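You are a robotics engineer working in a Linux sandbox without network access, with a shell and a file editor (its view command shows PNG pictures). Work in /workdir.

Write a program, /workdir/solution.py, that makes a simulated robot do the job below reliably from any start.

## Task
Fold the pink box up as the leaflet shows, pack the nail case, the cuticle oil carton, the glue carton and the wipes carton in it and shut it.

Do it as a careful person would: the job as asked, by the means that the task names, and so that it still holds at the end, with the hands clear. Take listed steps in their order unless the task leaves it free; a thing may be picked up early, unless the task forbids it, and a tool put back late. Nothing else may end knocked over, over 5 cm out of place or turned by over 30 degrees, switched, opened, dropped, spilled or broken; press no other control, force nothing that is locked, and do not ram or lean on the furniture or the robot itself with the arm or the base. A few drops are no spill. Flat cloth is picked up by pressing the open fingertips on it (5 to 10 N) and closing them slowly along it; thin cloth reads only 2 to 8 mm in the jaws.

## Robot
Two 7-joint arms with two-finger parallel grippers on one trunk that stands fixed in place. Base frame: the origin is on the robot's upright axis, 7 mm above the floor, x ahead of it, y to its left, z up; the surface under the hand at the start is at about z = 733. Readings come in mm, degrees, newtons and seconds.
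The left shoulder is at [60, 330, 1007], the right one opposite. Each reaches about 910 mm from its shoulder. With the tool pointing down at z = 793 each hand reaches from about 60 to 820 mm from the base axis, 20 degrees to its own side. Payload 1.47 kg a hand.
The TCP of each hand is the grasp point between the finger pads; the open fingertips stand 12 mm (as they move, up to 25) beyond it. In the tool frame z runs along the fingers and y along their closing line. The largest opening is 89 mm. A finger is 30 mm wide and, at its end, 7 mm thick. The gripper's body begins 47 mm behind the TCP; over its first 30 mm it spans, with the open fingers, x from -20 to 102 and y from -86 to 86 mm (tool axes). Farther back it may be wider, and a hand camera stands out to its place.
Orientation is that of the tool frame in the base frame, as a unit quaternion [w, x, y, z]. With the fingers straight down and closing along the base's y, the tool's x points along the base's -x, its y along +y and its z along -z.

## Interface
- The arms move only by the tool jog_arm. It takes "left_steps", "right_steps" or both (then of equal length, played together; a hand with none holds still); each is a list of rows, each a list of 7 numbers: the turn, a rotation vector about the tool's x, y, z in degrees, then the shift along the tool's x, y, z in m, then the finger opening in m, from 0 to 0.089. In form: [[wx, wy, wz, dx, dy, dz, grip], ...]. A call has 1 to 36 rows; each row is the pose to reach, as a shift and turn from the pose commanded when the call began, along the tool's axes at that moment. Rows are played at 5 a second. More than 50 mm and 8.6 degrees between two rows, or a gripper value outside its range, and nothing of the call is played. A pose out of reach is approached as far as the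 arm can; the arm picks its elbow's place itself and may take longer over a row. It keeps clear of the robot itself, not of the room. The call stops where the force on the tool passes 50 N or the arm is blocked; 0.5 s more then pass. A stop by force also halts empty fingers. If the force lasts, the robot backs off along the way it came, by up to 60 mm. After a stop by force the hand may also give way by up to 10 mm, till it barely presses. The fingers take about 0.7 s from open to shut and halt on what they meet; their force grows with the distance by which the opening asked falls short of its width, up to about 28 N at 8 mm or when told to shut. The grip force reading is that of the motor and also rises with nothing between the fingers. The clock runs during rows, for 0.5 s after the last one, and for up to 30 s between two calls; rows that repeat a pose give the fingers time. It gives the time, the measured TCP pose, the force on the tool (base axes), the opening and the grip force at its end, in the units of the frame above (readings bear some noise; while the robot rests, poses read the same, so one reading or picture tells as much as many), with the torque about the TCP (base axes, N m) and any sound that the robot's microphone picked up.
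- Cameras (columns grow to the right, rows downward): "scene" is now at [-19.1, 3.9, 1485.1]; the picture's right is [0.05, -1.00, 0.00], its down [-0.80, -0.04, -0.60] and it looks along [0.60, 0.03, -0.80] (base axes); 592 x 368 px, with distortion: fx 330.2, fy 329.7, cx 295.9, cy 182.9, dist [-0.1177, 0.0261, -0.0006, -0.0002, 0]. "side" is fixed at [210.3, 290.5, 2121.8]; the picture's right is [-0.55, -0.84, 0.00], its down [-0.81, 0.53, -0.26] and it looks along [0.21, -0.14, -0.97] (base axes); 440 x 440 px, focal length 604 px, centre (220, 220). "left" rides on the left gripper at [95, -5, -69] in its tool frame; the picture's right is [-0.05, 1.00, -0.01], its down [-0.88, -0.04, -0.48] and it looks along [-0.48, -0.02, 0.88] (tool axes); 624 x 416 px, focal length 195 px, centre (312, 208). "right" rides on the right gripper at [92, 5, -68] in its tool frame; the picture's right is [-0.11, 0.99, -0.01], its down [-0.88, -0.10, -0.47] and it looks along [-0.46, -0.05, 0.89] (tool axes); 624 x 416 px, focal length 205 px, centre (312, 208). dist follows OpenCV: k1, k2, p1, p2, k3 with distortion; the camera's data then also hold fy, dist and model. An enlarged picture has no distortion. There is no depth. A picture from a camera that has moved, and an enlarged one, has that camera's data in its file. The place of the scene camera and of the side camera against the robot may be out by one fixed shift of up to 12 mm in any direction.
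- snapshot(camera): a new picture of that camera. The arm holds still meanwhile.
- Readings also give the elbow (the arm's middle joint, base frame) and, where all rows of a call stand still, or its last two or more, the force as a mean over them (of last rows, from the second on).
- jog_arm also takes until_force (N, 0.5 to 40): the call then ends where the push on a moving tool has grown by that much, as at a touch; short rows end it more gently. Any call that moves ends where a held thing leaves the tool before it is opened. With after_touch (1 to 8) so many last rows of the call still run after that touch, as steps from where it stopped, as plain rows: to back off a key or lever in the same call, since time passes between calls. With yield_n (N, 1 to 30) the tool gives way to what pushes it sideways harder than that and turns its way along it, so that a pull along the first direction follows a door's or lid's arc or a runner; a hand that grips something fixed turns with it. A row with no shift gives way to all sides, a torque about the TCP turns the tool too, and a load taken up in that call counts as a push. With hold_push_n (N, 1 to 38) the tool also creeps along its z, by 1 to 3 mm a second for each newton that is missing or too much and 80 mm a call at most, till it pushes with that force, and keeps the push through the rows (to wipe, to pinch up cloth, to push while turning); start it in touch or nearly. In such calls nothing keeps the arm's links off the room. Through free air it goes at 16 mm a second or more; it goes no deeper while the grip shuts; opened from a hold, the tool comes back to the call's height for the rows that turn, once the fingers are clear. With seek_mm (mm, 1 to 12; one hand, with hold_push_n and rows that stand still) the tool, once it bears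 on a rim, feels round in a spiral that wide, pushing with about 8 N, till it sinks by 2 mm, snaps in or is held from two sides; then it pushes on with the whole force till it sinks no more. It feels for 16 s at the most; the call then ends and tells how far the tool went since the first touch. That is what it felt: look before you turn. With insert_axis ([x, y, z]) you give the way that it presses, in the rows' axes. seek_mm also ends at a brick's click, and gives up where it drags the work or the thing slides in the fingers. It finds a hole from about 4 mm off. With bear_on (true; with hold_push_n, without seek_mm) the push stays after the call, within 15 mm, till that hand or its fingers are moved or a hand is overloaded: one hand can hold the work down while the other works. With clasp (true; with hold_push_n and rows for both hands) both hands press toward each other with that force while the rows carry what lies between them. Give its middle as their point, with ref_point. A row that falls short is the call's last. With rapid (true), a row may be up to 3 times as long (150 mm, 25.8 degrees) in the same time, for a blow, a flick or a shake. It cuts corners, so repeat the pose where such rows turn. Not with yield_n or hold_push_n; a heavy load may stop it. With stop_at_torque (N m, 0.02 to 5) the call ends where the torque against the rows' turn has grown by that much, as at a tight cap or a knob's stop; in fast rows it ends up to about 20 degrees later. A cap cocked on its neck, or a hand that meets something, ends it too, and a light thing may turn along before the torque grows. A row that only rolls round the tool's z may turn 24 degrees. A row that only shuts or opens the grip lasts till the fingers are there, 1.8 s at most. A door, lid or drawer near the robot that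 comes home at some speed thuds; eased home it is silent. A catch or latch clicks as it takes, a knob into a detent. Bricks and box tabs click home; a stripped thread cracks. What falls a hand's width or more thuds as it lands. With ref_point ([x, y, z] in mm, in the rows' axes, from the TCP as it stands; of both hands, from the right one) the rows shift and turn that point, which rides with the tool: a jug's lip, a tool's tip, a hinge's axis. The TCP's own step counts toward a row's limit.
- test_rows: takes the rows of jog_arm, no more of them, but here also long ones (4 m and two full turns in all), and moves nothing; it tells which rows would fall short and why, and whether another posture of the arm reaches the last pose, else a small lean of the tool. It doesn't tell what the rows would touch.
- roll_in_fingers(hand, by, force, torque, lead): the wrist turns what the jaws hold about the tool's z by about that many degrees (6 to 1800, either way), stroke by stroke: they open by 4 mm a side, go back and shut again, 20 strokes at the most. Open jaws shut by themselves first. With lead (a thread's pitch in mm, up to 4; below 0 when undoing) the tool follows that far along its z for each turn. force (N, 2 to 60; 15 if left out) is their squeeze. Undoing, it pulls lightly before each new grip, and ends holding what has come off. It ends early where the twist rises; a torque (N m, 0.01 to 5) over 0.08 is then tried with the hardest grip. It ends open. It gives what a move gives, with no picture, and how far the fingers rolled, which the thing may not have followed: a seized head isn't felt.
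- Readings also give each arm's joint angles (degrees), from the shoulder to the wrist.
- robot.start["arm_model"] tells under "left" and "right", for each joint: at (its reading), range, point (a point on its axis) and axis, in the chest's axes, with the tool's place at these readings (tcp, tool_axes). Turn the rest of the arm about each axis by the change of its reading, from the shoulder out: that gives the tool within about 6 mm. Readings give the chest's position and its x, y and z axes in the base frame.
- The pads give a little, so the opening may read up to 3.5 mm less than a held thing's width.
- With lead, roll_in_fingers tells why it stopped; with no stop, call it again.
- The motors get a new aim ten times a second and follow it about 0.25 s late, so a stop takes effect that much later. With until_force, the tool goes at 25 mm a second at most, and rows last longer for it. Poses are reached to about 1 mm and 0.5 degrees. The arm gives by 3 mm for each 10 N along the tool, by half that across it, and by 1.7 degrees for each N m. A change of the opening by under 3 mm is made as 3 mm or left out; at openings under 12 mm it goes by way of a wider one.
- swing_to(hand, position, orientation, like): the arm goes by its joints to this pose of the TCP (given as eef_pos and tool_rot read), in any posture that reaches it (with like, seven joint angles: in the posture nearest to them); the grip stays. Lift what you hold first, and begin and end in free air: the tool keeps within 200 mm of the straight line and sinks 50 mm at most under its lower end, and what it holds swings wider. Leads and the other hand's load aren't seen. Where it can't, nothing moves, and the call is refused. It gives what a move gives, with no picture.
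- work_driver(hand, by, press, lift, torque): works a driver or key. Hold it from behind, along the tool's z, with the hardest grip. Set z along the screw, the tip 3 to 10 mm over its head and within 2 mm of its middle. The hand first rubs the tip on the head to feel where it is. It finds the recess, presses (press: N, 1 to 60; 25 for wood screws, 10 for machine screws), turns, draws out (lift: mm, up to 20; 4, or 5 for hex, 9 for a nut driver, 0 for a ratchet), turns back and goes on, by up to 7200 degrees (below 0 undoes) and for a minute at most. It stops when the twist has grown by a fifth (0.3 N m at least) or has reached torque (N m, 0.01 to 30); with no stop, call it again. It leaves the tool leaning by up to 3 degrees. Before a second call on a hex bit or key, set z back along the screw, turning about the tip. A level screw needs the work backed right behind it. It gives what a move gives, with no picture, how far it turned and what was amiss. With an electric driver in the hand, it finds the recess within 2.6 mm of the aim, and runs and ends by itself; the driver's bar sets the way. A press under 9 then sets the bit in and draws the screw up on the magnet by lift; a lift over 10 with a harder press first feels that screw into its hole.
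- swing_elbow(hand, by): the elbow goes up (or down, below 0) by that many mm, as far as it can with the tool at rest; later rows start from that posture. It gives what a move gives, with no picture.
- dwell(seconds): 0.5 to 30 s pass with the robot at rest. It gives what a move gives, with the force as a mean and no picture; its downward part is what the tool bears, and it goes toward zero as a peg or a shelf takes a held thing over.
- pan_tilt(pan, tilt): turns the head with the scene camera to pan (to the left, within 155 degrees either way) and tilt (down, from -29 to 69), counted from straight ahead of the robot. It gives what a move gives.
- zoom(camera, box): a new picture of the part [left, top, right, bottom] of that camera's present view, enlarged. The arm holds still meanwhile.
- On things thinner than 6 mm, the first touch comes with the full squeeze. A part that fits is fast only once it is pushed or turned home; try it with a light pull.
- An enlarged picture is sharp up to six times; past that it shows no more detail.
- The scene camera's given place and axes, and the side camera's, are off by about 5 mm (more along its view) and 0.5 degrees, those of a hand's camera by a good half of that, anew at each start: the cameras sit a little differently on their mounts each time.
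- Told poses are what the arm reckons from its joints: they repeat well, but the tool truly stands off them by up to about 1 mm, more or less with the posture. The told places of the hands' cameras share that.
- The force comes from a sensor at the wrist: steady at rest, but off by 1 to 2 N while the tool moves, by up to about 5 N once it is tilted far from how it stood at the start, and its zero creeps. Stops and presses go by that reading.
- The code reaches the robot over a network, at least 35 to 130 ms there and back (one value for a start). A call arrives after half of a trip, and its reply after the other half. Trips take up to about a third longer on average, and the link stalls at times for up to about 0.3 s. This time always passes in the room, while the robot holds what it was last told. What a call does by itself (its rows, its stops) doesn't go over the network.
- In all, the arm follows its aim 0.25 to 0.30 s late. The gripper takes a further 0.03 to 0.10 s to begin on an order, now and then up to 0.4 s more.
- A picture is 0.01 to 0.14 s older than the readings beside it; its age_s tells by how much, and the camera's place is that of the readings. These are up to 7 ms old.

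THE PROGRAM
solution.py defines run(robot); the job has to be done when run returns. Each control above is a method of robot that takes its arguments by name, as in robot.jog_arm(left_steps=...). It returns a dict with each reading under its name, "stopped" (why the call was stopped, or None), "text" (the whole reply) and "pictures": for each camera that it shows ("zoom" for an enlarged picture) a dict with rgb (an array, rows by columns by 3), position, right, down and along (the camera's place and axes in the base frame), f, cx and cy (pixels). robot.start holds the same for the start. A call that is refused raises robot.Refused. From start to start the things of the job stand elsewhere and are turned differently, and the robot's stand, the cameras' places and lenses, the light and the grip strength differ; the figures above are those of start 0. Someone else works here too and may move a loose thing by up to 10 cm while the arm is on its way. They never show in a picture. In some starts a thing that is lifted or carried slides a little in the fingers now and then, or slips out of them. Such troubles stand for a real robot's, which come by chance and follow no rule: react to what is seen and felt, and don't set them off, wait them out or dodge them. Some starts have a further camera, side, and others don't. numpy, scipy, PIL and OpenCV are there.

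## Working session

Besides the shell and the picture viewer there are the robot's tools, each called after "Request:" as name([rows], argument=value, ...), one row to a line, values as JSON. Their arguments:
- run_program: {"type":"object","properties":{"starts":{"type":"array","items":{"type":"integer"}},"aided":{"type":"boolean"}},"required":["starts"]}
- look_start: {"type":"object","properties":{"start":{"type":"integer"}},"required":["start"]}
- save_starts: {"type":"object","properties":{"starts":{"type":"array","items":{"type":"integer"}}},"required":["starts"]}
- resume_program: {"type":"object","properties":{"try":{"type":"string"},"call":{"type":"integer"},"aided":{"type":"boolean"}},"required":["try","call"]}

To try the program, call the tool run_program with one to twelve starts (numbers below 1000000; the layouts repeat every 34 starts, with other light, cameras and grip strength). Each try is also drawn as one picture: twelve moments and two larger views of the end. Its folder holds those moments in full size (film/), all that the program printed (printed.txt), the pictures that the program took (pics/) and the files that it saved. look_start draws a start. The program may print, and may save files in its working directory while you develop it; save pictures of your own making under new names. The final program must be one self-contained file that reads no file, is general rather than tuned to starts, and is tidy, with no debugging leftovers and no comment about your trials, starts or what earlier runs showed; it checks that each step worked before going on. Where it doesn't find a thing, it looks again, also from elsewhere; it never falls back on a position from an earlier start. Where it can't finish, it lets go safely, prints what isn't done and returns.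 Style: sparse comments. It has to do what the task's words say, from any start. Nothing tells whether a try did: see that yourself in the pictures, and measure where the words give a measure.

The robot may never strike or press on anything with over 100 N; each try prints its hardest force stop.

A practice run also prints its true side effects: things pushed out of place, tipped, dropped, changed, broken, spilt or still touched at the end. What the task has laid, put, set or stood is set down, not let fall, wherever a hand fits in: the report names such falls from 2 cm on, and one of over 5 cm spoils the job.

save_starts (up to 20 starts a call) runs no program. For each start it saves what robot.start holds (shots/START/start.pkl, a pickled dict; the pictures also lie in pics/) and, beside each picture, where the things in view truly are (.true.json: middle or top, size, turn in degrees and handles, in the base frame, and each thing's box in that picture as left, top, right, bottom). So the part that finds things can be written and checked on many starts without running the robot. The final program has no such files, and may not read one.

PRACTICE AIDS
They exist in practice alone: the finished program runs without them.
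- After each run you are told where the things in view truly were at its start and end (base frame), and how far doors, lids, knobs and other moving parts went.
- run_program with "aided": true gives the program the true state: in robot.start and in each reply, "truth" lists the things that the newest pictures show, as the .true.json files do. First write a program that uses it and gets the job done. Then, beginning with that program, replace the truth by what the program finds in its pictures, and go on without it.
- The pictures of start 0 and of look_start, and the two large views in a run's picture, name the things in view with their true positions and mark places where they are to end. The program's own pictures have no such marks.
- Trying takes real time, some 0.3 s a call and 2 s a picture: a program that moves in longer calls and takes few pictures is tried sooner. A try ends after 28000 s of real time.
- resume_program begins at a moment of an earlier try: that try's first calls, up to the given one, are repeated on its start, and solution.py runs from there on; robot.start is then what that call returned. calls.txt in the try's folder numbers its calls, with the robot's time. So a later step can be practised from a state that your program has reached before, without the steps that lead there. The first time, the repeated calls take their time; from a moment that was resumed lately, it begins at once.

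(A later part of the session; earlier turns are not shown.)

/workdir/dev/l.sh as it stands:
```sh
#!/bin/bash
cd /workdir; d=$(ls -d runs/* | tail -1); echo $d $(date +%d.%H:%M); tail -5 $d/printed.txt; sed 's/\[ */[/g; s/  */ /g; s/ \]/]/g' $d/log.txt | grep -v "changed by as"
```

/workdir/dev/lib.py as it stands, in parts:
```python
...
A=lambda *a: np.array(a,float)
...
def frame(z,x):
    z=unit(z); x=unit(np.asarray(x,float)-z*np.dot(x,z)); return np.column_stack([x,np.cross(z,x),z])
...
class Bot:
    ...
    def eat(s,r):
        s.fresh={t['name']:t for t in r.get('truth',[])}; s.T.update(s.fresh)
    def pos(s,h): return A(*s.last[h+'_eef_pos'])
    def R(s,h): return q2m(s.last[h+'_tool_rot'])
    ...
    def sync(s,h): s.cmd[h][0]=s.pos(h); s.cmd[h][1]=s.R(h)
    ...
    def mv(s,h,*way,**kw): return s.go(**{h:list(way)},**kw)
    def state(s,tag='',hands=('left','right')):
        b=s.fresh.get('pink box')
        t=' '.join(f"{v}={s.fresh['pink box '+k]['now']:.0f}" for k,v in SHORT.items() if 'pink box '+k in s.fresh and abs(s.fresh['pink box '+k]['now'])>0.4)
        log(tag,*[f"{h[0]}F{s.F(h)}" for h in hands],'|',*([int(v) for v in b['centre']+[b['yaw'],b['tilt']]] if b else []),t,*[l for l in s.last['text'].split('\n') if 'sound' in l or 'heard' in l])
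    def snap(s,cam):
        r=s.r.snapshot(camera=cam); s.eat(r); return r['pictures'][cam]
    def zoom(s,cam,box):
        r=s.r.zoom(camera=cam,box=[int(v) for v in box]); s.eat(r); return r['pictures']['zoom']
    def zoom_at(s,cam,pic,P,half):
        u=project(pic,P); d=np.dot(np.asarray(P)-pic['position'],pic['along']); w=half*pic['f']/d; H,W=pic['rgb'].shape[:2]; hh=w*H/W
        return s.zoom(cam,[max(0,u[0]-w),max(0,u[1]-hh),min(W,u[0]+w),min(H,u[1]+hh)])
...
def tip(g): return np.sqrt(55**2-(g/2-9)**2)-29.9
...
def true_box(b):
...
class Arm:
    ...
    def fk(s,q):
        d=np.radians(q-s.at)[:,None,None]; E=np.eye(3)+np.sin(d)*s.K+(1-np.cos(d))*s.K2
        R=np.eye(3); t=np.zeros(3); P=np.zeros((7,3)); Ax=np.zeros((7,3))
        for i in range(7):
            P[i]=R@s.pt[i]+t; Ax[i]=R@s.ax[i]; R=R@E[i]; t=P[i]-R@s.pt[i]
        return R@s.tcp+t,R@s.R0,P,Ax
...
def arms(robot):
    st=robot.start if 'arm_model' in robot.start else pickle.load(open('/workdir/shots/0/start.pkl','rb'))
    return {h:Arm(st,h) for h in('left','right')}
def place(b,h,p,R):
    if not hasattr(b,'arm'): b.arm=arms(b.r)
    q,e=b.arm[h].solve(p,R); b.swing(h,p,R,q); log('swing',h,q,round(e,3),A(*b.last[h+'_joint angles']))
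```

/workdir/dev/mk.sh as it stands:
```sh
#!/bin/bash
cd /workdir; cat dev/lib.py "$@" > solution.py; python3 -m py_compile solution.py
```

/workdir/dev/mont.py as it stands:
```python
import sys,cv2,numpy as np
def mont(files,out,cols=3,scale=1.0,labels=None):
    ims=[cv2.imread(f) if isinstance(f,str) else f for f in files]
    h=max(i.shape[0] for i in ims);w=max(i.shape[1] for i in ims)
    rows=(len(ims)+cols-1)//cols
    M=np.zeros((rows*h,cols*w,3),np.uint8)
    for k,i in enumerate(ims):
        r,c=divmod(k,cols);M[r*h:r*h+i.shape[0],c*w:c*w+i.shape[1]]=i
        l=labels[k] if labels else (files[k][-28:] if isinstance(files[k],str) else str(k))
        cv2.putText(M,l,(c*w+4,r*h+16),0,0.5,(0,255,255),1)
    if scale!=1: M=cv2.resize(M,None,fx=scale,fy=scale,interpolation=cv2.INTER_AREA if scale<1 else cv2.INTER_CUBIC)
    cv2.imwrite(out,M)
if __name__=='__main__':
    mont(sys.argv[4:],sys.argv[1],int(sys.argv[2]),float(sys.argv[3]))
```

```bash
cd /workdir
cat > dev/f1.py <<'E'
def ang(b,n): return b.fresh.get('pink box '+n,{}).get('now')
def fold1(b,h,H,o,L,xs,name,P=26,d=15,t1=40,over=115,verbose=True):
    a=np.cross(Z,o)*xs
    def pose(d,g,t,up=0):
        s,c=np.sin(np.radians(t)),np.cos(np.radians(t)); z=-Z*c+o*s; n=o*c+Z*s
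        return H-o*d+Z*up+(n-o)*4.2*(t>0)+n*g/2-z*tip(g),frame(z,a),g
    def st(tag):
        if verbose: b.state(f"{tag} g{b.last[h+'_opening']} gf{b.last[h+'_gripper_force']} M{A(*b.last[h+'_ft_torque'])@np.cross(o,Z):.2f} t{np.degrees(np.arcsin(b.R(h)[:,2]@o)):.1f}",[h])
    def rel(path,P,**kw):
        b.sync(h); dp=b.pos(h)-path[0][0]; dR=path[0][1].T@b.R(h)
        b.mv(h,*[(p+dp,R@dR,g) for p,R,g in path[1:]],hold_push_n=P,insert_axis=list(map(float,b.R(h).T@-Z)),**kw)
    g=d+L+5
    b.mv(h,pose(d,g,-1.5,40)); b.mv(h,pose(d,g,-1.5,4),step=8)
    rel([pose(d,g,-1.5)]*8,P); st('press')
    rel([pose(d,g,-1.5)]+[pose(d,g-8,-1.5)]*4,P); st('close')
    gg=lambda t:(-d*np.cos(np.radians(t))*-1+np.sqrt(L*L-(d*np.sin(np.radians(t)))**2))-3-t*0.05
    for t0,t2 in((0,12),(12,t1)):
        rel([pose(d,gg(t),t) for t in np.arange(t0,t2+.1,2 if t0==0 else 4)],P); st('lift')
    b.mv(h,pose(d,g,t1,10),pose(d,89,t1,30),pose(32,89,0,45),step=15); st('free')
    return pose,rel,st
E
cat > dev/e2.py <<'E'
def run(robot):
    b=Bot(robot); c,Rb=true_box(b); W=lambda *p:c+Rb@A(*p)
    o=Rb@-X
    place(b,'left',W(-90,0,160),frame(-Z,-np.cross(Z,o)))
    fold1(b,'left',W(-86.5,0,3),o,48.5,-1,'left side')
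    c,Rb=true_box(b)
    fold1(b,'left',W(86.5,0,3),Rb@X,48.5,1,'right side',P=32)
    b.snap('left')
E
dev/mk.sh dev/f1.py dev/e2.py
```

```text
(no output)
```

Request:
run_program(starts=[30], aided=true)

```text
start 30: the program ran to its end; ended at 34 s after 16 calls; force stops 0; side effects: the hand isn't clear of order box; picture: runs/017_start30/film.png
truly, at the start (base frame, mm): pink box middle [526.0, 77.0, 742.0], turned -6.0 degrees; nail case middle [557.0, -225.0, 754.0], turned -135.0 degrees; pink box inside top [526.0, 79.0, 743.0], turned -6.0 degrees; cuticle oil carton middle [627.0, -237.0, 756.0], turned 93.0 degrees; glue carton middle [668.0, -198.0, 755.0], turned 85.0 degrees; wipes carton middle [720.0, -221.0, 753.0], turned 78.0 degrees; pink box left side middle [415.0, 88.0, 742.0], turned to 0.0 degrees (shut 90.0, open 0.0); pink box left front ear middle [404.0, -29.0, 742.0], turned to -0.0 degrees (shut 90.0, open 0.0); pink box inner wall middle [509.0, -92.0, 742.0], turned to 0.0 degrees (shut 90.0, open 0.0); order tray middle [642.0, -213.0, 745.0], turned 8.0 degrees; pink box wall top middle [512.0, -65.0, 742.0], turned to -0.0 degrees (shut 90.0, open 0.0); pink box left back ear middle [427.0, 203.0, 742.0], turned to 0.0 degrees (shut 90.0, open 0.0); pink box front wall middle [514.0, -38.0, 742.0], turned to -0.0 degrees (shut 90.0, open 0.0); pink box back wall middle [537.0, 192.0, 742.0], turned to -0.0 degrees (shut 90.0, open 0.0); pink box right front ear middle [624.0, -51.0, 742.0], turned to -0.0 degrees (shut 90.0, open 0.0); pink box right side middle [636.0, 66.0, 742.0], turned to 0.0 degrees (shut 90.0, open 0.0)
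truly, at the end (base frame, mm): pink box middle [524.0, 78.0, 742.0], turned -6.0 degrees; nail case middle [557.0, -225.0, 754.0], turned -135.0 degrees; pink box inside top [525.0, 80.0, 743.0], turned -6.0 degrees; cuticle oil carton middle [627.0, -237.0, 756.0], turned 93.0 degrees; glue carton middle [668.0, -198.0, 755.0], turned 85.0 degrees; wipes carton middle [720.0, -221.0, 753.0], turned 78.0 degrees; pink box right side middle [634.0, 66.0, 742.0], turned to 0.1 degrees (shut 90.0, open 0.0); pink box right back ear middle [646.0, 181.0, 742.0], turned to 0.4 degrees (shut 90.0, open 0.0); pink box right front ear middle [622.0, -50.0, 742.0], turned to 0.2 degrees (shut 90.0, open 0.0); pink box back wall middle [537.0, 193.0, 742.0], turned to -0.0 degrees (shut 90.0, open 0.0); pink box front wall middle [512.0, -37.0, 742.0], turned to 0.1 degrees (shut 90.0, open 0.0); pink box wall top middle [509.0, -64.0, 742.0], turned to -0.0 degrees (shut 90.0, open 0.0); box leaflet middle [818.0, 115.0, 873.0], turned -96.0 degrees; pink box inner wall middle [506.0, -91.0, 742.0], turned to -0.0 degrees (shut 90.0, open 0.0); pink box left side middle [414.0, 90.0, 742.0], turned to 0.3 degrees (shut 90.0, open 0.0); pink box right lid wing middle [649.0, 296.0, 742.0], turned to 0.0 degrees (shut 90.0, open 0.0)
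truly, parts that move: pink box left side turns from 90 (shut) to 0 (open) degrees: 0 at the start, 0 to 0.3 on the way, 0.3 at the end; pink box left front ear turns from 90 (shut) to 0 (open) degrees: -0 at the start, -0 to 0.2 on the way, 0.2 at the end; pink box inner wall turns from 90 (shut) to 0 (open) degrees: 0 at the start, 0 to 0 on the way, -0 at the end; pink box wall top turns from 90 (shut) to 0 (open) degrees: -0 at the start, -0 to -0 on the way, -0 at the end; pink box left back ear turns from 90 (shut) to 0 (open) degrees: 0 at the start, 0 to 0.1 on the way, 0.1 at the end; pink box front wall turns from 90 (shut) to 0 (open) degrees: -0 at the start, -0 to 0.2 on the way, 0.1 at the end; pink box back wall turns from 90 (shut) to 0 (open) degrees: -0 at the start, -0 to 0.1 on the way, -0 at the end; pink box right front ear turns from 90 (shut) to 0 (open) degrees: -0 at the start, -0 to 0.2 on the way, 0.2 at the end
```

```bash
/workdir/dev/l.sh
```

```text
runs/017_start30 04.12:51
swing left [32.8 0.7 0.1 127.8 0. 51.5 117.1] 0.0 [21.7 0.7 11.2 127.9 -0.1 51.4 117.2]
press g72.5 gf11.1 M0.75 t-0.9 lF[-3.9 5. 19.9] | 526 77 742 -6 0 
close g66.0 gf16.8 M0.38 t-1.2 lF[-11.6 5.8 27.5] | 524 77 742 -6 0 
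lift g62.8 gf6.7 M0.39 t11.0 lF[-3.8 1.2 18.2] | 533 76 742 -5 0 
 stopped: row 7 (left hand): the held thing left the tool; the comman
lift g55.9 gf0.0 M-0.08 t29.6 lF[0. -1.8 3.1] | 546 74 742 -5 0 
free g88.8 gf0.2 M-0.03 t1.1 lF[-0.3 0.2 -0.4] | 550 74 742 -5 0 
press g73.6 gf13.6 M-1.03 t-3.0 lF[-6.6 4.7 23.] | 551 74 742 -5 0 
close g65.2 gf12.6 M-0.65 t-1.9 lF[-5. 4.8 31.5] | 554 73 742 -5 0 
lift g63.6 gf10.3 M0.73 t8.9 lF[-0.3 0.8 17.5] | 554 73 742 -5 0 
lift g54.4 gf0.0 M-1.77 t37.2 lF[3.8 3.4 42.8] | 554 73 742 -5 0 
 SHORT left [12.8 -1.4 34.4] [22.5, 45.4, 2.9, 85.1, -3.7, 49.4, 112.1] []
free g88.8 gf0.0 M0.04 t0.4 lF[-0.2 0.7 -0.2] | 524 78 742 -6 0 
```

```bash
cd /workdir; cat > dev/film.py <<'E'
import sys,glob,cv2
from mont import mont
d=sorted(glob.glob('/workdir/runs/*'))[-1] if sys.argv[1]=='-' else glob.glob(f'/workdir/runs/{sys.argv[1]}*')[0]
x0,y0,x1,y1=map(int,sys.argv[2:6]); s=float(sys.argv[6])
f=sorted(glob.glob(d+'/film/*'))
mont([cv2.resize(cv2.imread(a)[y0:y1,x0:x1],None,fx=s,fy=s,interpolation=cv2.INTER_CUBIC) for a in f],'/workdir/v/a.png',6,1,[a.split('/')[-1] for a in f])
E
python3 dev/film.py - 200 130 330 280 2; cat runs/017*/calls.txt | tr '\n' ';'
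```

```text
1 5.8 s swing_to;2 7.2 s jog_arm;3 8.7 s jog_arm;4 10.7 s jog_arm;5 12.1 s jog_arm;6 14.4 s jog_arm;7 16.4 s jog_arm;8 19.2 s jog_arm;9 21.4 s jog_arm;10 22.9 s jog_arm;11 24.9 s jog_arm;12 26.8 s jog_arm;13 28.6 s jog_arm;14 30.6 s jog_arm;15 33.5 s jog_arm;16 33.5 s snapshot;
```

View /workdir/v/a.png

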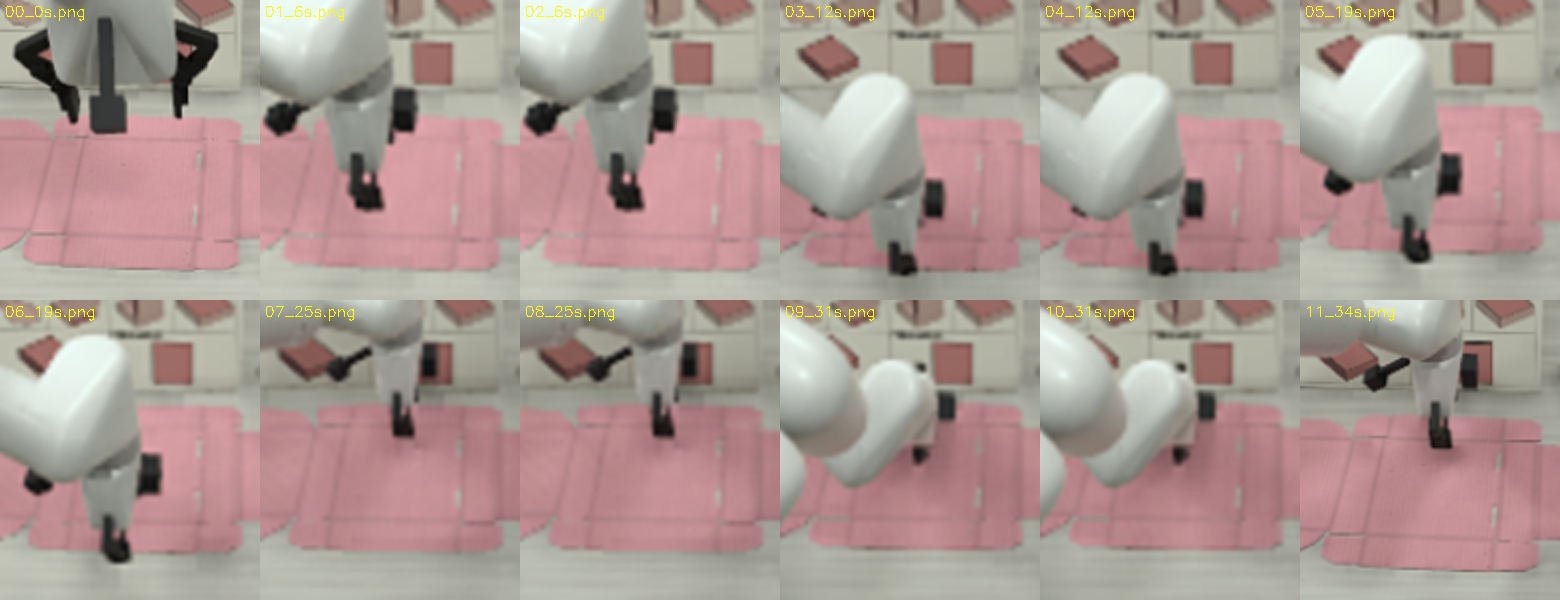

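```bash
cd /workdir; cat > dev/f1.py <<'E'
def ang(b,n): return b.fresh.get('pink box '+n,{}).get('now')
def tools(b,h,H,o,xs):
    a=np.cross(Z,o)*xs
    def pose(d,g,t,up=0):
        s,c=np.sin(np.radians(t)),np.cos(np.radians(t)); z=-Z*c+o*s; n=o*c+Z*s
        return H-o*d+Z*up+(n-o)*4.2*(t>0)+n*g/2-z*tip(g),frame(z,a),g
    def st(tag):
        g=b.last[h+'_opening']; R=b.R(h); n=R[:,1]*np.sign(R[:,1]@o); p=b.pos(h)+R[:,2]*tip(g)-H; B=np.array([o,Z])
        b.state(f"{tag} g{g} gf{b.last[h+'_gripper_force']} M{A(*b.last[h+'_ft_torque'])@np.cross(o,Z):.2f} t{np.degrees(np.arcsin(R[:,2]@o)):.1f} in{B@(p-n*g/2)} out{B@(p+n*g/2)}",[h])
    return pose,st
def watch(b,cam,P,half):
    z=b.zoom_at(cam,b.cam(cam),P,half)
def cam(s,h):
    o={'left':([95,-5,-69],195),'right':([92,5,-68],205)}[h]; R=s.R(h)
    if not hasattr(s,'mount'): s.mount={}
    if h not in s.mount:
        p=s.snap(h); s.mount[h]=dict(p,position=R.T@(p['position']-s.pos(h)),**{k:R.T@p[k] for k in('right','down','along')})
    m=s.mount[h]; return dict(m,position=s.pos(h)+R@m['position'],**{k:R@m[k] for k in('right','down','along')})
Bot.cam=cam
E
cat > dev/e2.py <<'E'
def run(robot):
    b=Bot(robot); c,Rb=true_box(b); W=lambda *p:c+Rb@A(*p)
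    o=Rb@-X; h='left'; L=48.5; d=15
    Rr=Rb@frame(A(0,0.75,-0.66),-X); place(b,'right',W(-20,-190,150),Rr); b.mv('right',(W(-20,-190,45),Rr,0),step=15)
    pose,st=tools(b,h,W(-86.5,0,3),o,-1); look=lambda:watch(b,'right',W(-105,-15,15),65)
    g=d+L+4; t=-2.3
    b.mv(h,pose(d,g,t,40)); b.mv(h,pose(d,g,t,4),step=8); st('above')
    for up in(0,-3,-6,-9): b.mv(h,pose(d,g,t,up),step=2); st(up)
    look()
    for gg in(g-4,g-8): b.mv(h,pose(d,gg,t,-9),(),()); st('close'); look()
    for t in(1,4,8,14,20,26):
        b.mv(h,pose(d,gg,t,-9),astep=2); st('lift')
        if t in(1,8,26): look()
E
dev/mk.sh dev/f1.py dev/e2.py
cat > dev/z.sh <<'E'
#!/bin/bash
cd /workdir; d=$(ls -d runs/* | tail -1); python3 dev/mont.py v/a.png ${1:-3} ${2:-0.7} $(ls $d/pics/*zoom.png)
E
chmod +x dev/z.sh
```

```text
(no output)
```

Request:
resume_program(try="runs/017_start30", call=1, aided=true)

```text
start 30: the program ran to its end; ended at 32 s after 23 calls; force stops 0; side effects: order box is still touched; picture: runs/018_start30/film.png
truly, at the start (base frame, mm): pink box middle [526.0, 77.0, 742.0], turned -6.0 degrees; nail case middle [557.0, -225.0, 754.0], turned -135.0 degrees; pink box inside top [526.0, 79.0, 743.0], turned -6.0 degrees; cuticle oil carton middle [627.0, -237.0, 756.0], turned 93.0 degrees; glue carton middle [668.0, -198.0, 755.0], turned 85.0 degrees; wipes carton middle [720.0, -221.0, 753.0], turned 78.0 degrees; pink box left side middle [415.0, 88.0, 742.0], turned to 0.0 degrees (shut 90.0, open 0.0); pink box left front ear middle [404.0, -29.0, 742.0], turned to -0.0 degrees (shut 90.0, open 0.0); pink box inner wall middle [509.0, -92.0, 742.0], turned to 0.0 degrees (shut 90.0, open 0.0); order tray middle [642.0, -213.0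, 745.0], turned 8.0 degrees; pink box wall top middle [512.0, -65.0, 742.0], turned to -0.0 degrees (shut 90.0, open 0.0); pink box left back ear middle [427.0, 203.0, 742.0], turned to 0.0 degrees (shut 90.0, open 0.0); pink box front wall middle [514.0, -38.0, 742.0], turned to -0.0 degrees (shut 90.0, open 0.0); pink box back wall middle [537.0, 192.0, 742.0], turned to -0.0 degrees (shut 90.0, open 0.0); pink box right front ear middle [624.0, -51.0, 742.0], turned to -0.0 degrees (shut 90.0, open 0.0); pink box right side middle [636.0, 66.0, 742.0], turned to 0.0 degrees (shut 90.0, open 0.0)
truly, at the end (base frame, mm): pink box middle [524.0, 77.0, 742.0], turned -6.0 degrees; nail case middle [557.0, -225.0, 754.0], turned -135.0 degrees; pink box inside top [524.0, 78.0, 743.0], turned -6.0 degrees; cuticle oil carton middle [627.0, -237.0, 756.0], turned 93.0 degrees; glue carton middle [668.0, -198.0, 755.0], turned 85.0 degrees; wipes carton middle [720.0, -221.0, 753.0], turned 78.0 degrees; pink box left side middle [414.0, 88.0, 742.0], turned to 0.0 degrees (shut 90.0, open 0.0); pink box inner wall middle [507.0, -93.0, 742.0], turned to -0.0 degrees (shut 90.0, open 0.0); pink box wall top middle [510.0, -66.0, 742.0], turned to -0.0 degrees (shut 90.0, open 0.0); pink box front wall middle [513.0, -39.0, 742.0], turned to 0.0 degrees (shut 90.0, open 0.0); pink box left back ear middle [426.0, 202.0, 742.0], turned to 0.0 degrees (shut 90.0, open 0.0); pink box left front ear middle [402.0, -29.0, 742.0], turned to 0.0 degrees (shut 90.0, open 0.0); pink box back wall middle [536.0, 192.0, 742.0], turned to 0.0 degrees (shut 90.0, open 0.0); pink box right front ear middle [622.0, -51.0, 742.0], turned to 0.0 degrees (shut 90.0, open 0.0); order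 tray middle [642.0, -213.0, 745.0], turned 8.0 degrees; pink box right side middle [634.0, 66.0, 742.0], turned to 0.0 degrees (shut 90.0, open 0.0)
truly, parts that move: pink box left side turns from 90 (shut) to 0 (open) degrees: 0 at the start, 0 to 10.3 on the way, 0 at the end; pink box left front ear turns from 90 (shut) to 0 (open) degrees: -0 at the start, -0 to -0 on the way, 0 at the end; pink box inner wall turns from 90 (shut) to 0 (open) degrees: 0 at the start, 0 to 0 on the way, -0 at the end; pink box wall top turns from 90 (shut) to 0 (open) degrees: -0 at the start, -0 to -0 on the way, -0 at the end; pink box left back ear turns from 90 (shut) to 0 (open) degrees: 0 at the start, 0 to 0 on the way, 0 at the end; pink box front wall turns from 90 (shut) to 0 (open) degrees: -0 at the start, -0 to -0 on the way, 0 at the end; pink box back wall turns from 90 (shut) to 0 (open) degrees: -0 at the start, -0 to -0 on the way, 0 at the end; pink box right front ear turns from 90 (shut) to 0 (open) degrees: -0 at the start, -0 to -0 on the way, 0 at the end
```

```bash
/workdir/dev/l.sh; /workdir/dev/z.sh
```

```text
runs/018_start30 04.12:53
swing right [12.5 4.3 -1. 135. 70. 49.8 144.7] 0.0 [13.7 4.4 -2.4 135. 70.3 50.1 144.2]
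above g66.8 gf0.1 M-0.05 t-2.1 in[-14.1 3.8] out[52.6 1.4] lF[-0.1 0. 0.] | 526 77 742 -6 0 
0 g66.8 gf0.3 M-0.02 t-2.1 in[-14. 0.1] out[52.7 -2.3] lF[-0.1 0.3 -0.2] | 526 77 742 -6 0 
-3 g67.6 gf1.7 M0.03 t-2.1 in[-15. 0.1] out[52.6 -2.4] lF[-1.7 2.1 5.8] | 526 77 742 -6 0 
-6 g68.4 gf4.3 M0.27 t-1.9 in[-15.7 -0.2] out[52.7 -2.4] lF[-2.3 3.7 12.5] | 526 77 742 -6 0 
-9 g69.1 gf6.5 M0.42 t-1.7 in[-16.6 -0.4] out[52.5 -2.4] lF[-3.6 4.8 17.] | 526 77 742 -6 0 
close g66.8 gf8.1 M0.44 t-1.8 in[-16.2 -0.2] out[50.6 -2.3] lF[-6.4 3.7 18.5] | 526 77 742 -6 0 
close g61.9 gf6.6 M0.37 t-2.0 in[-16.3 -0.1] out[45.6 -2.2] lF[-5.4 1.9 16.7] | 529 76 742 -5 0 
lift g62.4 gf11.0 M-0.41 t0.0 in[-17.6 -0.6] out[44.8 -0.6] lF[-5.4 2.7 13.9] | 529 76 742 -5 0 LS=2
lift g62.4 gf10.4 M-0.48 t2.9 in[-17.6 -0.6] out[44.7 2.6] lF[-5.3 1.8 13.4] | 529 76 742 -5 0 LS=6
lift g62.4 gf11.2 M-0.52 t6.9 in[-18.2 -0.9] out[43.7 6.6] lF[-4.6 2.8 14.] | 529 76 742 -5 0 LS=10
 stopped: row 3 (left hand): the held thing left the tool; the comman
lift g60.0 gf0.0 M-0.12 t13.1 in[-18.1 -3.] out[40.4 10.6] lF[-1.1 0.5 2.1] | 526 76 742 -6 0 
lift g60.8 gf1.3 M-0.20 t19.4 in[-18.9 -5.4] out[38.4 14.8] lF[0.9 -0.7 3.5] | 525 77 742 -6 0 
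lift g60.4 gf0.1 M-0.18 t25.9 in[-17.2 -6.1] out[37.1 20.2] lF[-0.5 -0.8 2.7] | 524 77 742 -6 0 
```

View /workdir/v/a.png

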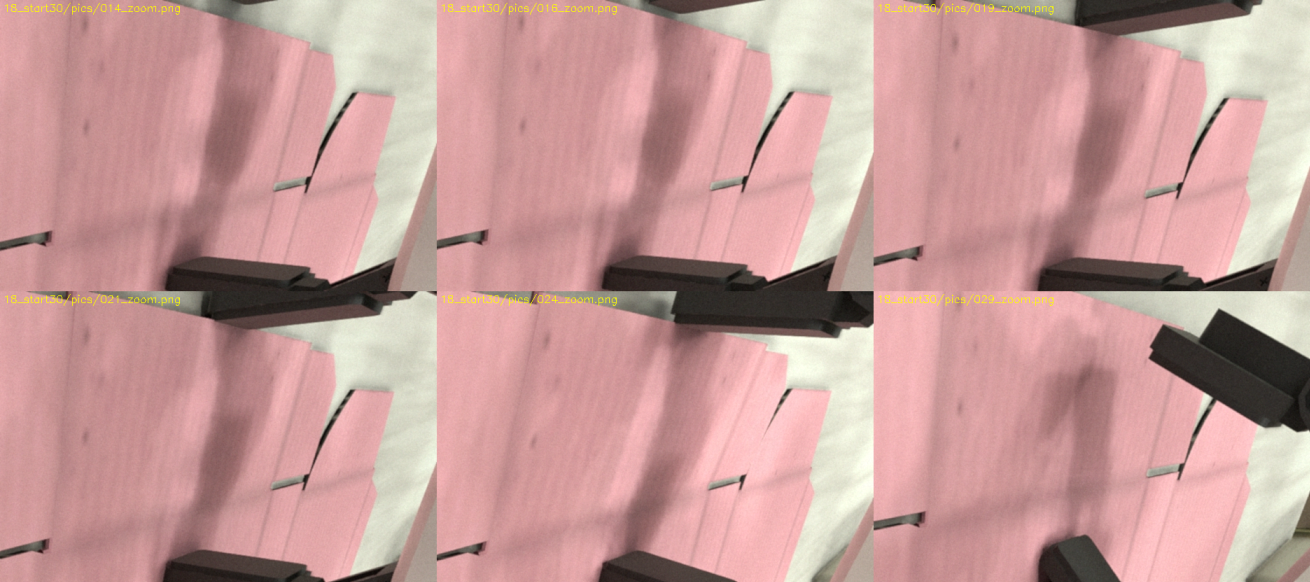

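```bash
cd /workdir
python3 - <<'E'
s=open('/workdir/dev/f1.py').read()
open('/workdir/dev/lib.py','a').write(s[:s.index('def tools')]+s[s.index('def watch'):]+'''
KP=A(1500,1500,1000,1000,1000,800,800)
def comp(b,h):
    if not hasattr(b,'arm'): b.arm=arms(b.r)
    p,R,P,Ax=b.arm[h].fk(A(*b.last[h+'_joint angles'])); J=np.cross(Ax,p+R[:,2]*20-P).T/1000
    return J@np.diag(1000/KP)@J.T+R@np.diag([.15,.15,.3])@R.T
def sc(a): return np.sin(np.radians(a)),np.cos(np.radians(a))
''')
E
cat > dev/f1.py <<'E'
def low(R,g=0): return R@A(15*np.sign(-R[2,0])*(abs(R[2,0])>.03),(g/2+4.2)*np.sign(-R[2,1])*(abs(R[2,1])>.03),tip(g))
def hold(b,h,P,R,F,up=70):
    p=P-low(R)
    b.mv(h,(p+Z*up,R,0)); b.mv(h,(p+Z*8,),step=15); b.mv(h,(p,),step=3)
    b.grip_at=p; push(b,h,F)
def push(b,h,F):
    b.mv(h,(b.grip_at+comp(b,h)@F,),(),step=4); b.state(f'hold {F} {b.pos(h)-b.grip_at} g{b.last[h+"_opening"]}',[h])
def unhold(b,h,up=80):
    b.mv(h,(b.grip_at,),step=6); b.mv(h,(b.grip_at+Z*up,),step=20)
def lift(b,h,H,o,L,xdir,N=13,T=5,top=50,clear=60):
    """H on the hinge at table level"""
    R=frame(-Z-0.045*o,xdir); e=R@A(0,44.4*np.sign(R[:,1]@o),tip(88.8))
    E=H+o*L
    b.mv(h,(E+o*6+Z*clear-e,R,89)); b.mv(h,(E+o*6+Z*6-e,),step=12); b.mv(h,(E+o*5-Z*4-e,),step=1,until_force=2)
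    z=(b.pos(h)+b.R(h)@R.T@e-H)[2]; C=comp(b,h); H=H+Z*z
    def at(a):
        s,c=sc(a); r=o*c+Z*s; t=Z*c-o*s
        return H+r*L-e+C@(-N*r+min(T,T*a/16)*t)
    b.mv(h,(H+o*L-e+C@(-Z),),(at(0)+C@(-Z),),step=3); b.state(f'edge z{z:.1f}',[h])
    b.mv(h,*[(at(a),) for a in np.arange(2,top+1,2)*1.0],step=5); b.state('lifted',[h])
    s,c=sc(top); b.mv(h,(H+(o*c+Z*s)*(L+8)-e,),(H+o*(L+8)+Z*(L*s+4)-e,),(H+o*(L+6)+Z*5-e,),step=10); b.state('rest',[h])
    return R,e,H
def sweep(b,h,H,o,L,e,angles,T=5.5):
    C=comp(b,h); way=[]
    for a in angles:
        s,c=sc(a); r=o*c+Z*s; t=Z*c-o*s
        if a<90: p=H+o*(L*c+1.5*s)+Z*max(3,min(L*s-8,38))
        else: p=H+Z*1.5+r*(L-9)-t*1.5
        way.append((p-e+C@(T*t),))
    b.mv(h,*way,step=6)
E
cat > dev/e2.py <<'E'
def run(robot):
    b=Bot(robot); c,Rb=true_box(b); W=lambda *p:c+Rb@A(*p)
    Rr=Rb@frame(A(0,0.7,-1),X); b.mv('left',(W(-90,40,150),)); place(b,'right',W(0,-120,170),Rr)
    hold(b,'right',W(0,-25,3),Rr,Rb@A(-5,0,-33))
    for s,n,over in((-1,'left side',(70,90,100,110,116)),(1,'right side',(112,))):
        c,Rb=true_box(b); o=Rb@X*s
        if s>0: push(b,'right',Rb@A(5,0,-33)); c,Rb=true_box(b)
        R,e,H=lift(b,'left',W(s*86.5,35,0),o,48.5,Rb@Y)
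        if ang(b,n)<8: return
        c,Rb=true_box(b); H=W(s*86.5,35,0); a0=15
        for a in over:
            sweep(b,'left',H,o,48.5,e,[*range(a0,a,6),a]); b.state(f'over {a}',['left']); a0=a-30
            b.mv('left',(b.cmd['left'][0]+o*32,),step=10); b.state('rest',['left'])
            if ang(b,n)>84: break
        b.mv('left',(b.cmd['left'][0]+Z*30,))
    b.last=robot.dwell(seconds=15); b.eat(b.last); b.state('dwell')
E
dev/mk.sh dev/f1.py dev/e2.py
```

```text
(no output)
```

Request:
resume_program(try="runs/017_start30", call=1, aided=true)

```text
start 30: the program ran to its end; ended at 31 s after 12 calls; force stops 0; side effects: order box is still touched; picture: runs/019_start30/film.png
truly, at the start (base frame, mm): pink box middle [526.0, 77.0, 742.0], turned -6.0 degrees; nail case middle [557.0, -225.0, 754.0], turned -135.0 degrees; pink box inside top [526.0, 79.0, 743.0], turned -6.0 degrees; cuticle oil carton middle [627.0, -237.0, 756.0], turned 93.0 degrees; glue carton middle [668.0, -198.0, 755.0], turned 85.0 degrees; wipes carton middle [720.0, -221.0, 753.0], turned 78.0 degrees; pink box left side middle [415.0, 88.0, 742.0], turned to 0.0 degrees (shut 90.0, open 0.0); pink box left front ear middle [404.0, -29.0, 742.0], turned to -0.0 degrees (shut 90.0, open 0.0); pink box inner wall middle [509.0, -92.0, 742.0], turned to 0.0 degrees (shut 90.0, open 0.0); order tray middle [642.0, -213.0, 745.0], turned 8.0 degrees; pink box wall top middle [512.0, -65.0, 742.0], turned to -0.0 degrees (shut 90.0, open 0.0); pink box left back ear middle [427.0, 203.0, 742.0], turned to 0.0 degrees (shut 90.0, open 0.0); pink box front wall middle [514.0, -38.0, 742.0], turned to -0.0 degrees (shut 90.0, open 0.0); pink box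 back wall middle [537.0, 192.0, 742.0], turned to -0.0 degrees (shut 90.0, open 0.0); pink box right front ear middle [624.0, -51.0, 742.0], turned to -0.0 degrees (shut 90.0, open 0.0); pink box right side middle [636.0, 66.0, 742.0], turned to 0.0 degrees (shut 90.0, open 0.0)
truly, at the end (base frame, mm): pink box middle [531.0, 76.0, 742.0], turned -6.0 degrees; nail case middle [557.0, -225.0, 754.0], turned -135.0 degrees; pink box inside top [531.0, 77.0, 743.0], turned -6.0 degrees; cuticle oil carton middle [627.0, -237.0, 756.0], turned 93.0 degrees; glue carton middle [668.0, -198.0, 755.0], turned 85.0 degrees; wipes carton middle [720.0, -221.0, 753.0], turned 78.0 degrees; pink box left side middle [421.0, 87.0, 742.0], turned to 1.3 degrees (shut 90.0, open 0.0); pink box left back ear middle [433.0, 202.0, 742.0], turned to 0.0 degrees (shut 90.0, open 0.0); pink box front wall middle [519.0, -40.0, 742.0], turned to 0.0 degrees (shut 90.0, open 0.0); pink box wall top middle [516.0, -67.0, 742.0], turned to 0.0 degrees (shut 90.0, open 0.0); pink box right side middle [641.0, 64.0, 742.0], turned to 0.0 degrees (shut 90.0, open 0.0); pink box back wall middle [543.0, 191.0, 742.0], turned to 0.0 degrees (shut 90.0, open 0.0); pink box inner wall middle [513.0, -94.0, 742.0], turned to 0.0 degrees (shut 90.0, open 0.0); pink box left front ear middle [408.0, -29.0, 742.0], turned to 0.0 degrees (shut 90.0, open 0.0); pink box right front ear middle [628.0, -53.0, 742.0], turned to 0.0 degrees (shut 90.0, open 0.0); pink box right back ear middle [653.0, 178.0, 742.0], turned to 0.0 degrees (shut 90.0, open 0.0)
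truly, parts that move: pink box left side turns from 90 (shut) to 0 (open) degrees: 0 at the start, 0 to 1.3 on the way, 1.3 at the end; pink box left front ear turns from 90 (shut) to 0 (open) degrees: -0 at the start, -0 to -0 on the way, 0 at the end; pink box inner wall turns from 90 (shut) to 0 (open) degrees: 0 at the start, 0 to 0 on the way, 0 at the end; pink box wall top turns from 90 (shut) to 0 (open) degrees: -0 at the start, -0 to -0 on the way, 0 at the end; pink box left back ear turns from 90 (shut) to 0 (open) degrees: 0 at the start, 0 to 0 on the way, 0 at the end; pink box front wall turns from 90 (shut) to 0 (open) degrees: -0 at the start, -0 to -0 on the way, 0 at the end; pink box back wall turns from 90 (shut) to 0 (open) degrees: -0 at the start, -0 to -0 on the way, 0 at the end; pink box right front ear turns from 90 (shut) to 0 (open) degrees: -0 at the start, -0 to -0 on the way, 0 at the end
```

```bash
/workdir/dev/l.sh
```

```text
runs/019_start30 04.12:57
swing right [24.4 8.1 -0.4 123.9 50.1 40.5 -7.3] 0.0 [25.6 8.3 -1.8 123.7 50.3 40.9 -7.3]
 SHORT right [-11.1 -1.2 -21.3] [26.0, 33.6, 9.9, 113.4, 69.3, 22.6, -24.6] []
hold [-5. 0.5 -33.] [0.3 -0.8 -1.] g0.0 rF[1.9 -2.8 29.1] | 526 77 742 -6 0 
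edge z0.3 lF[-1.9 0.5 -0.7] | 531 75 742 -6 0 LS=1
lifted lF[-0.2 0.2 -0.2] | 531 76 742 -6 0 LS=1
rest lF[-0.1 0.4 -0.1] | 531 76 742 -6 0 LS=1
```

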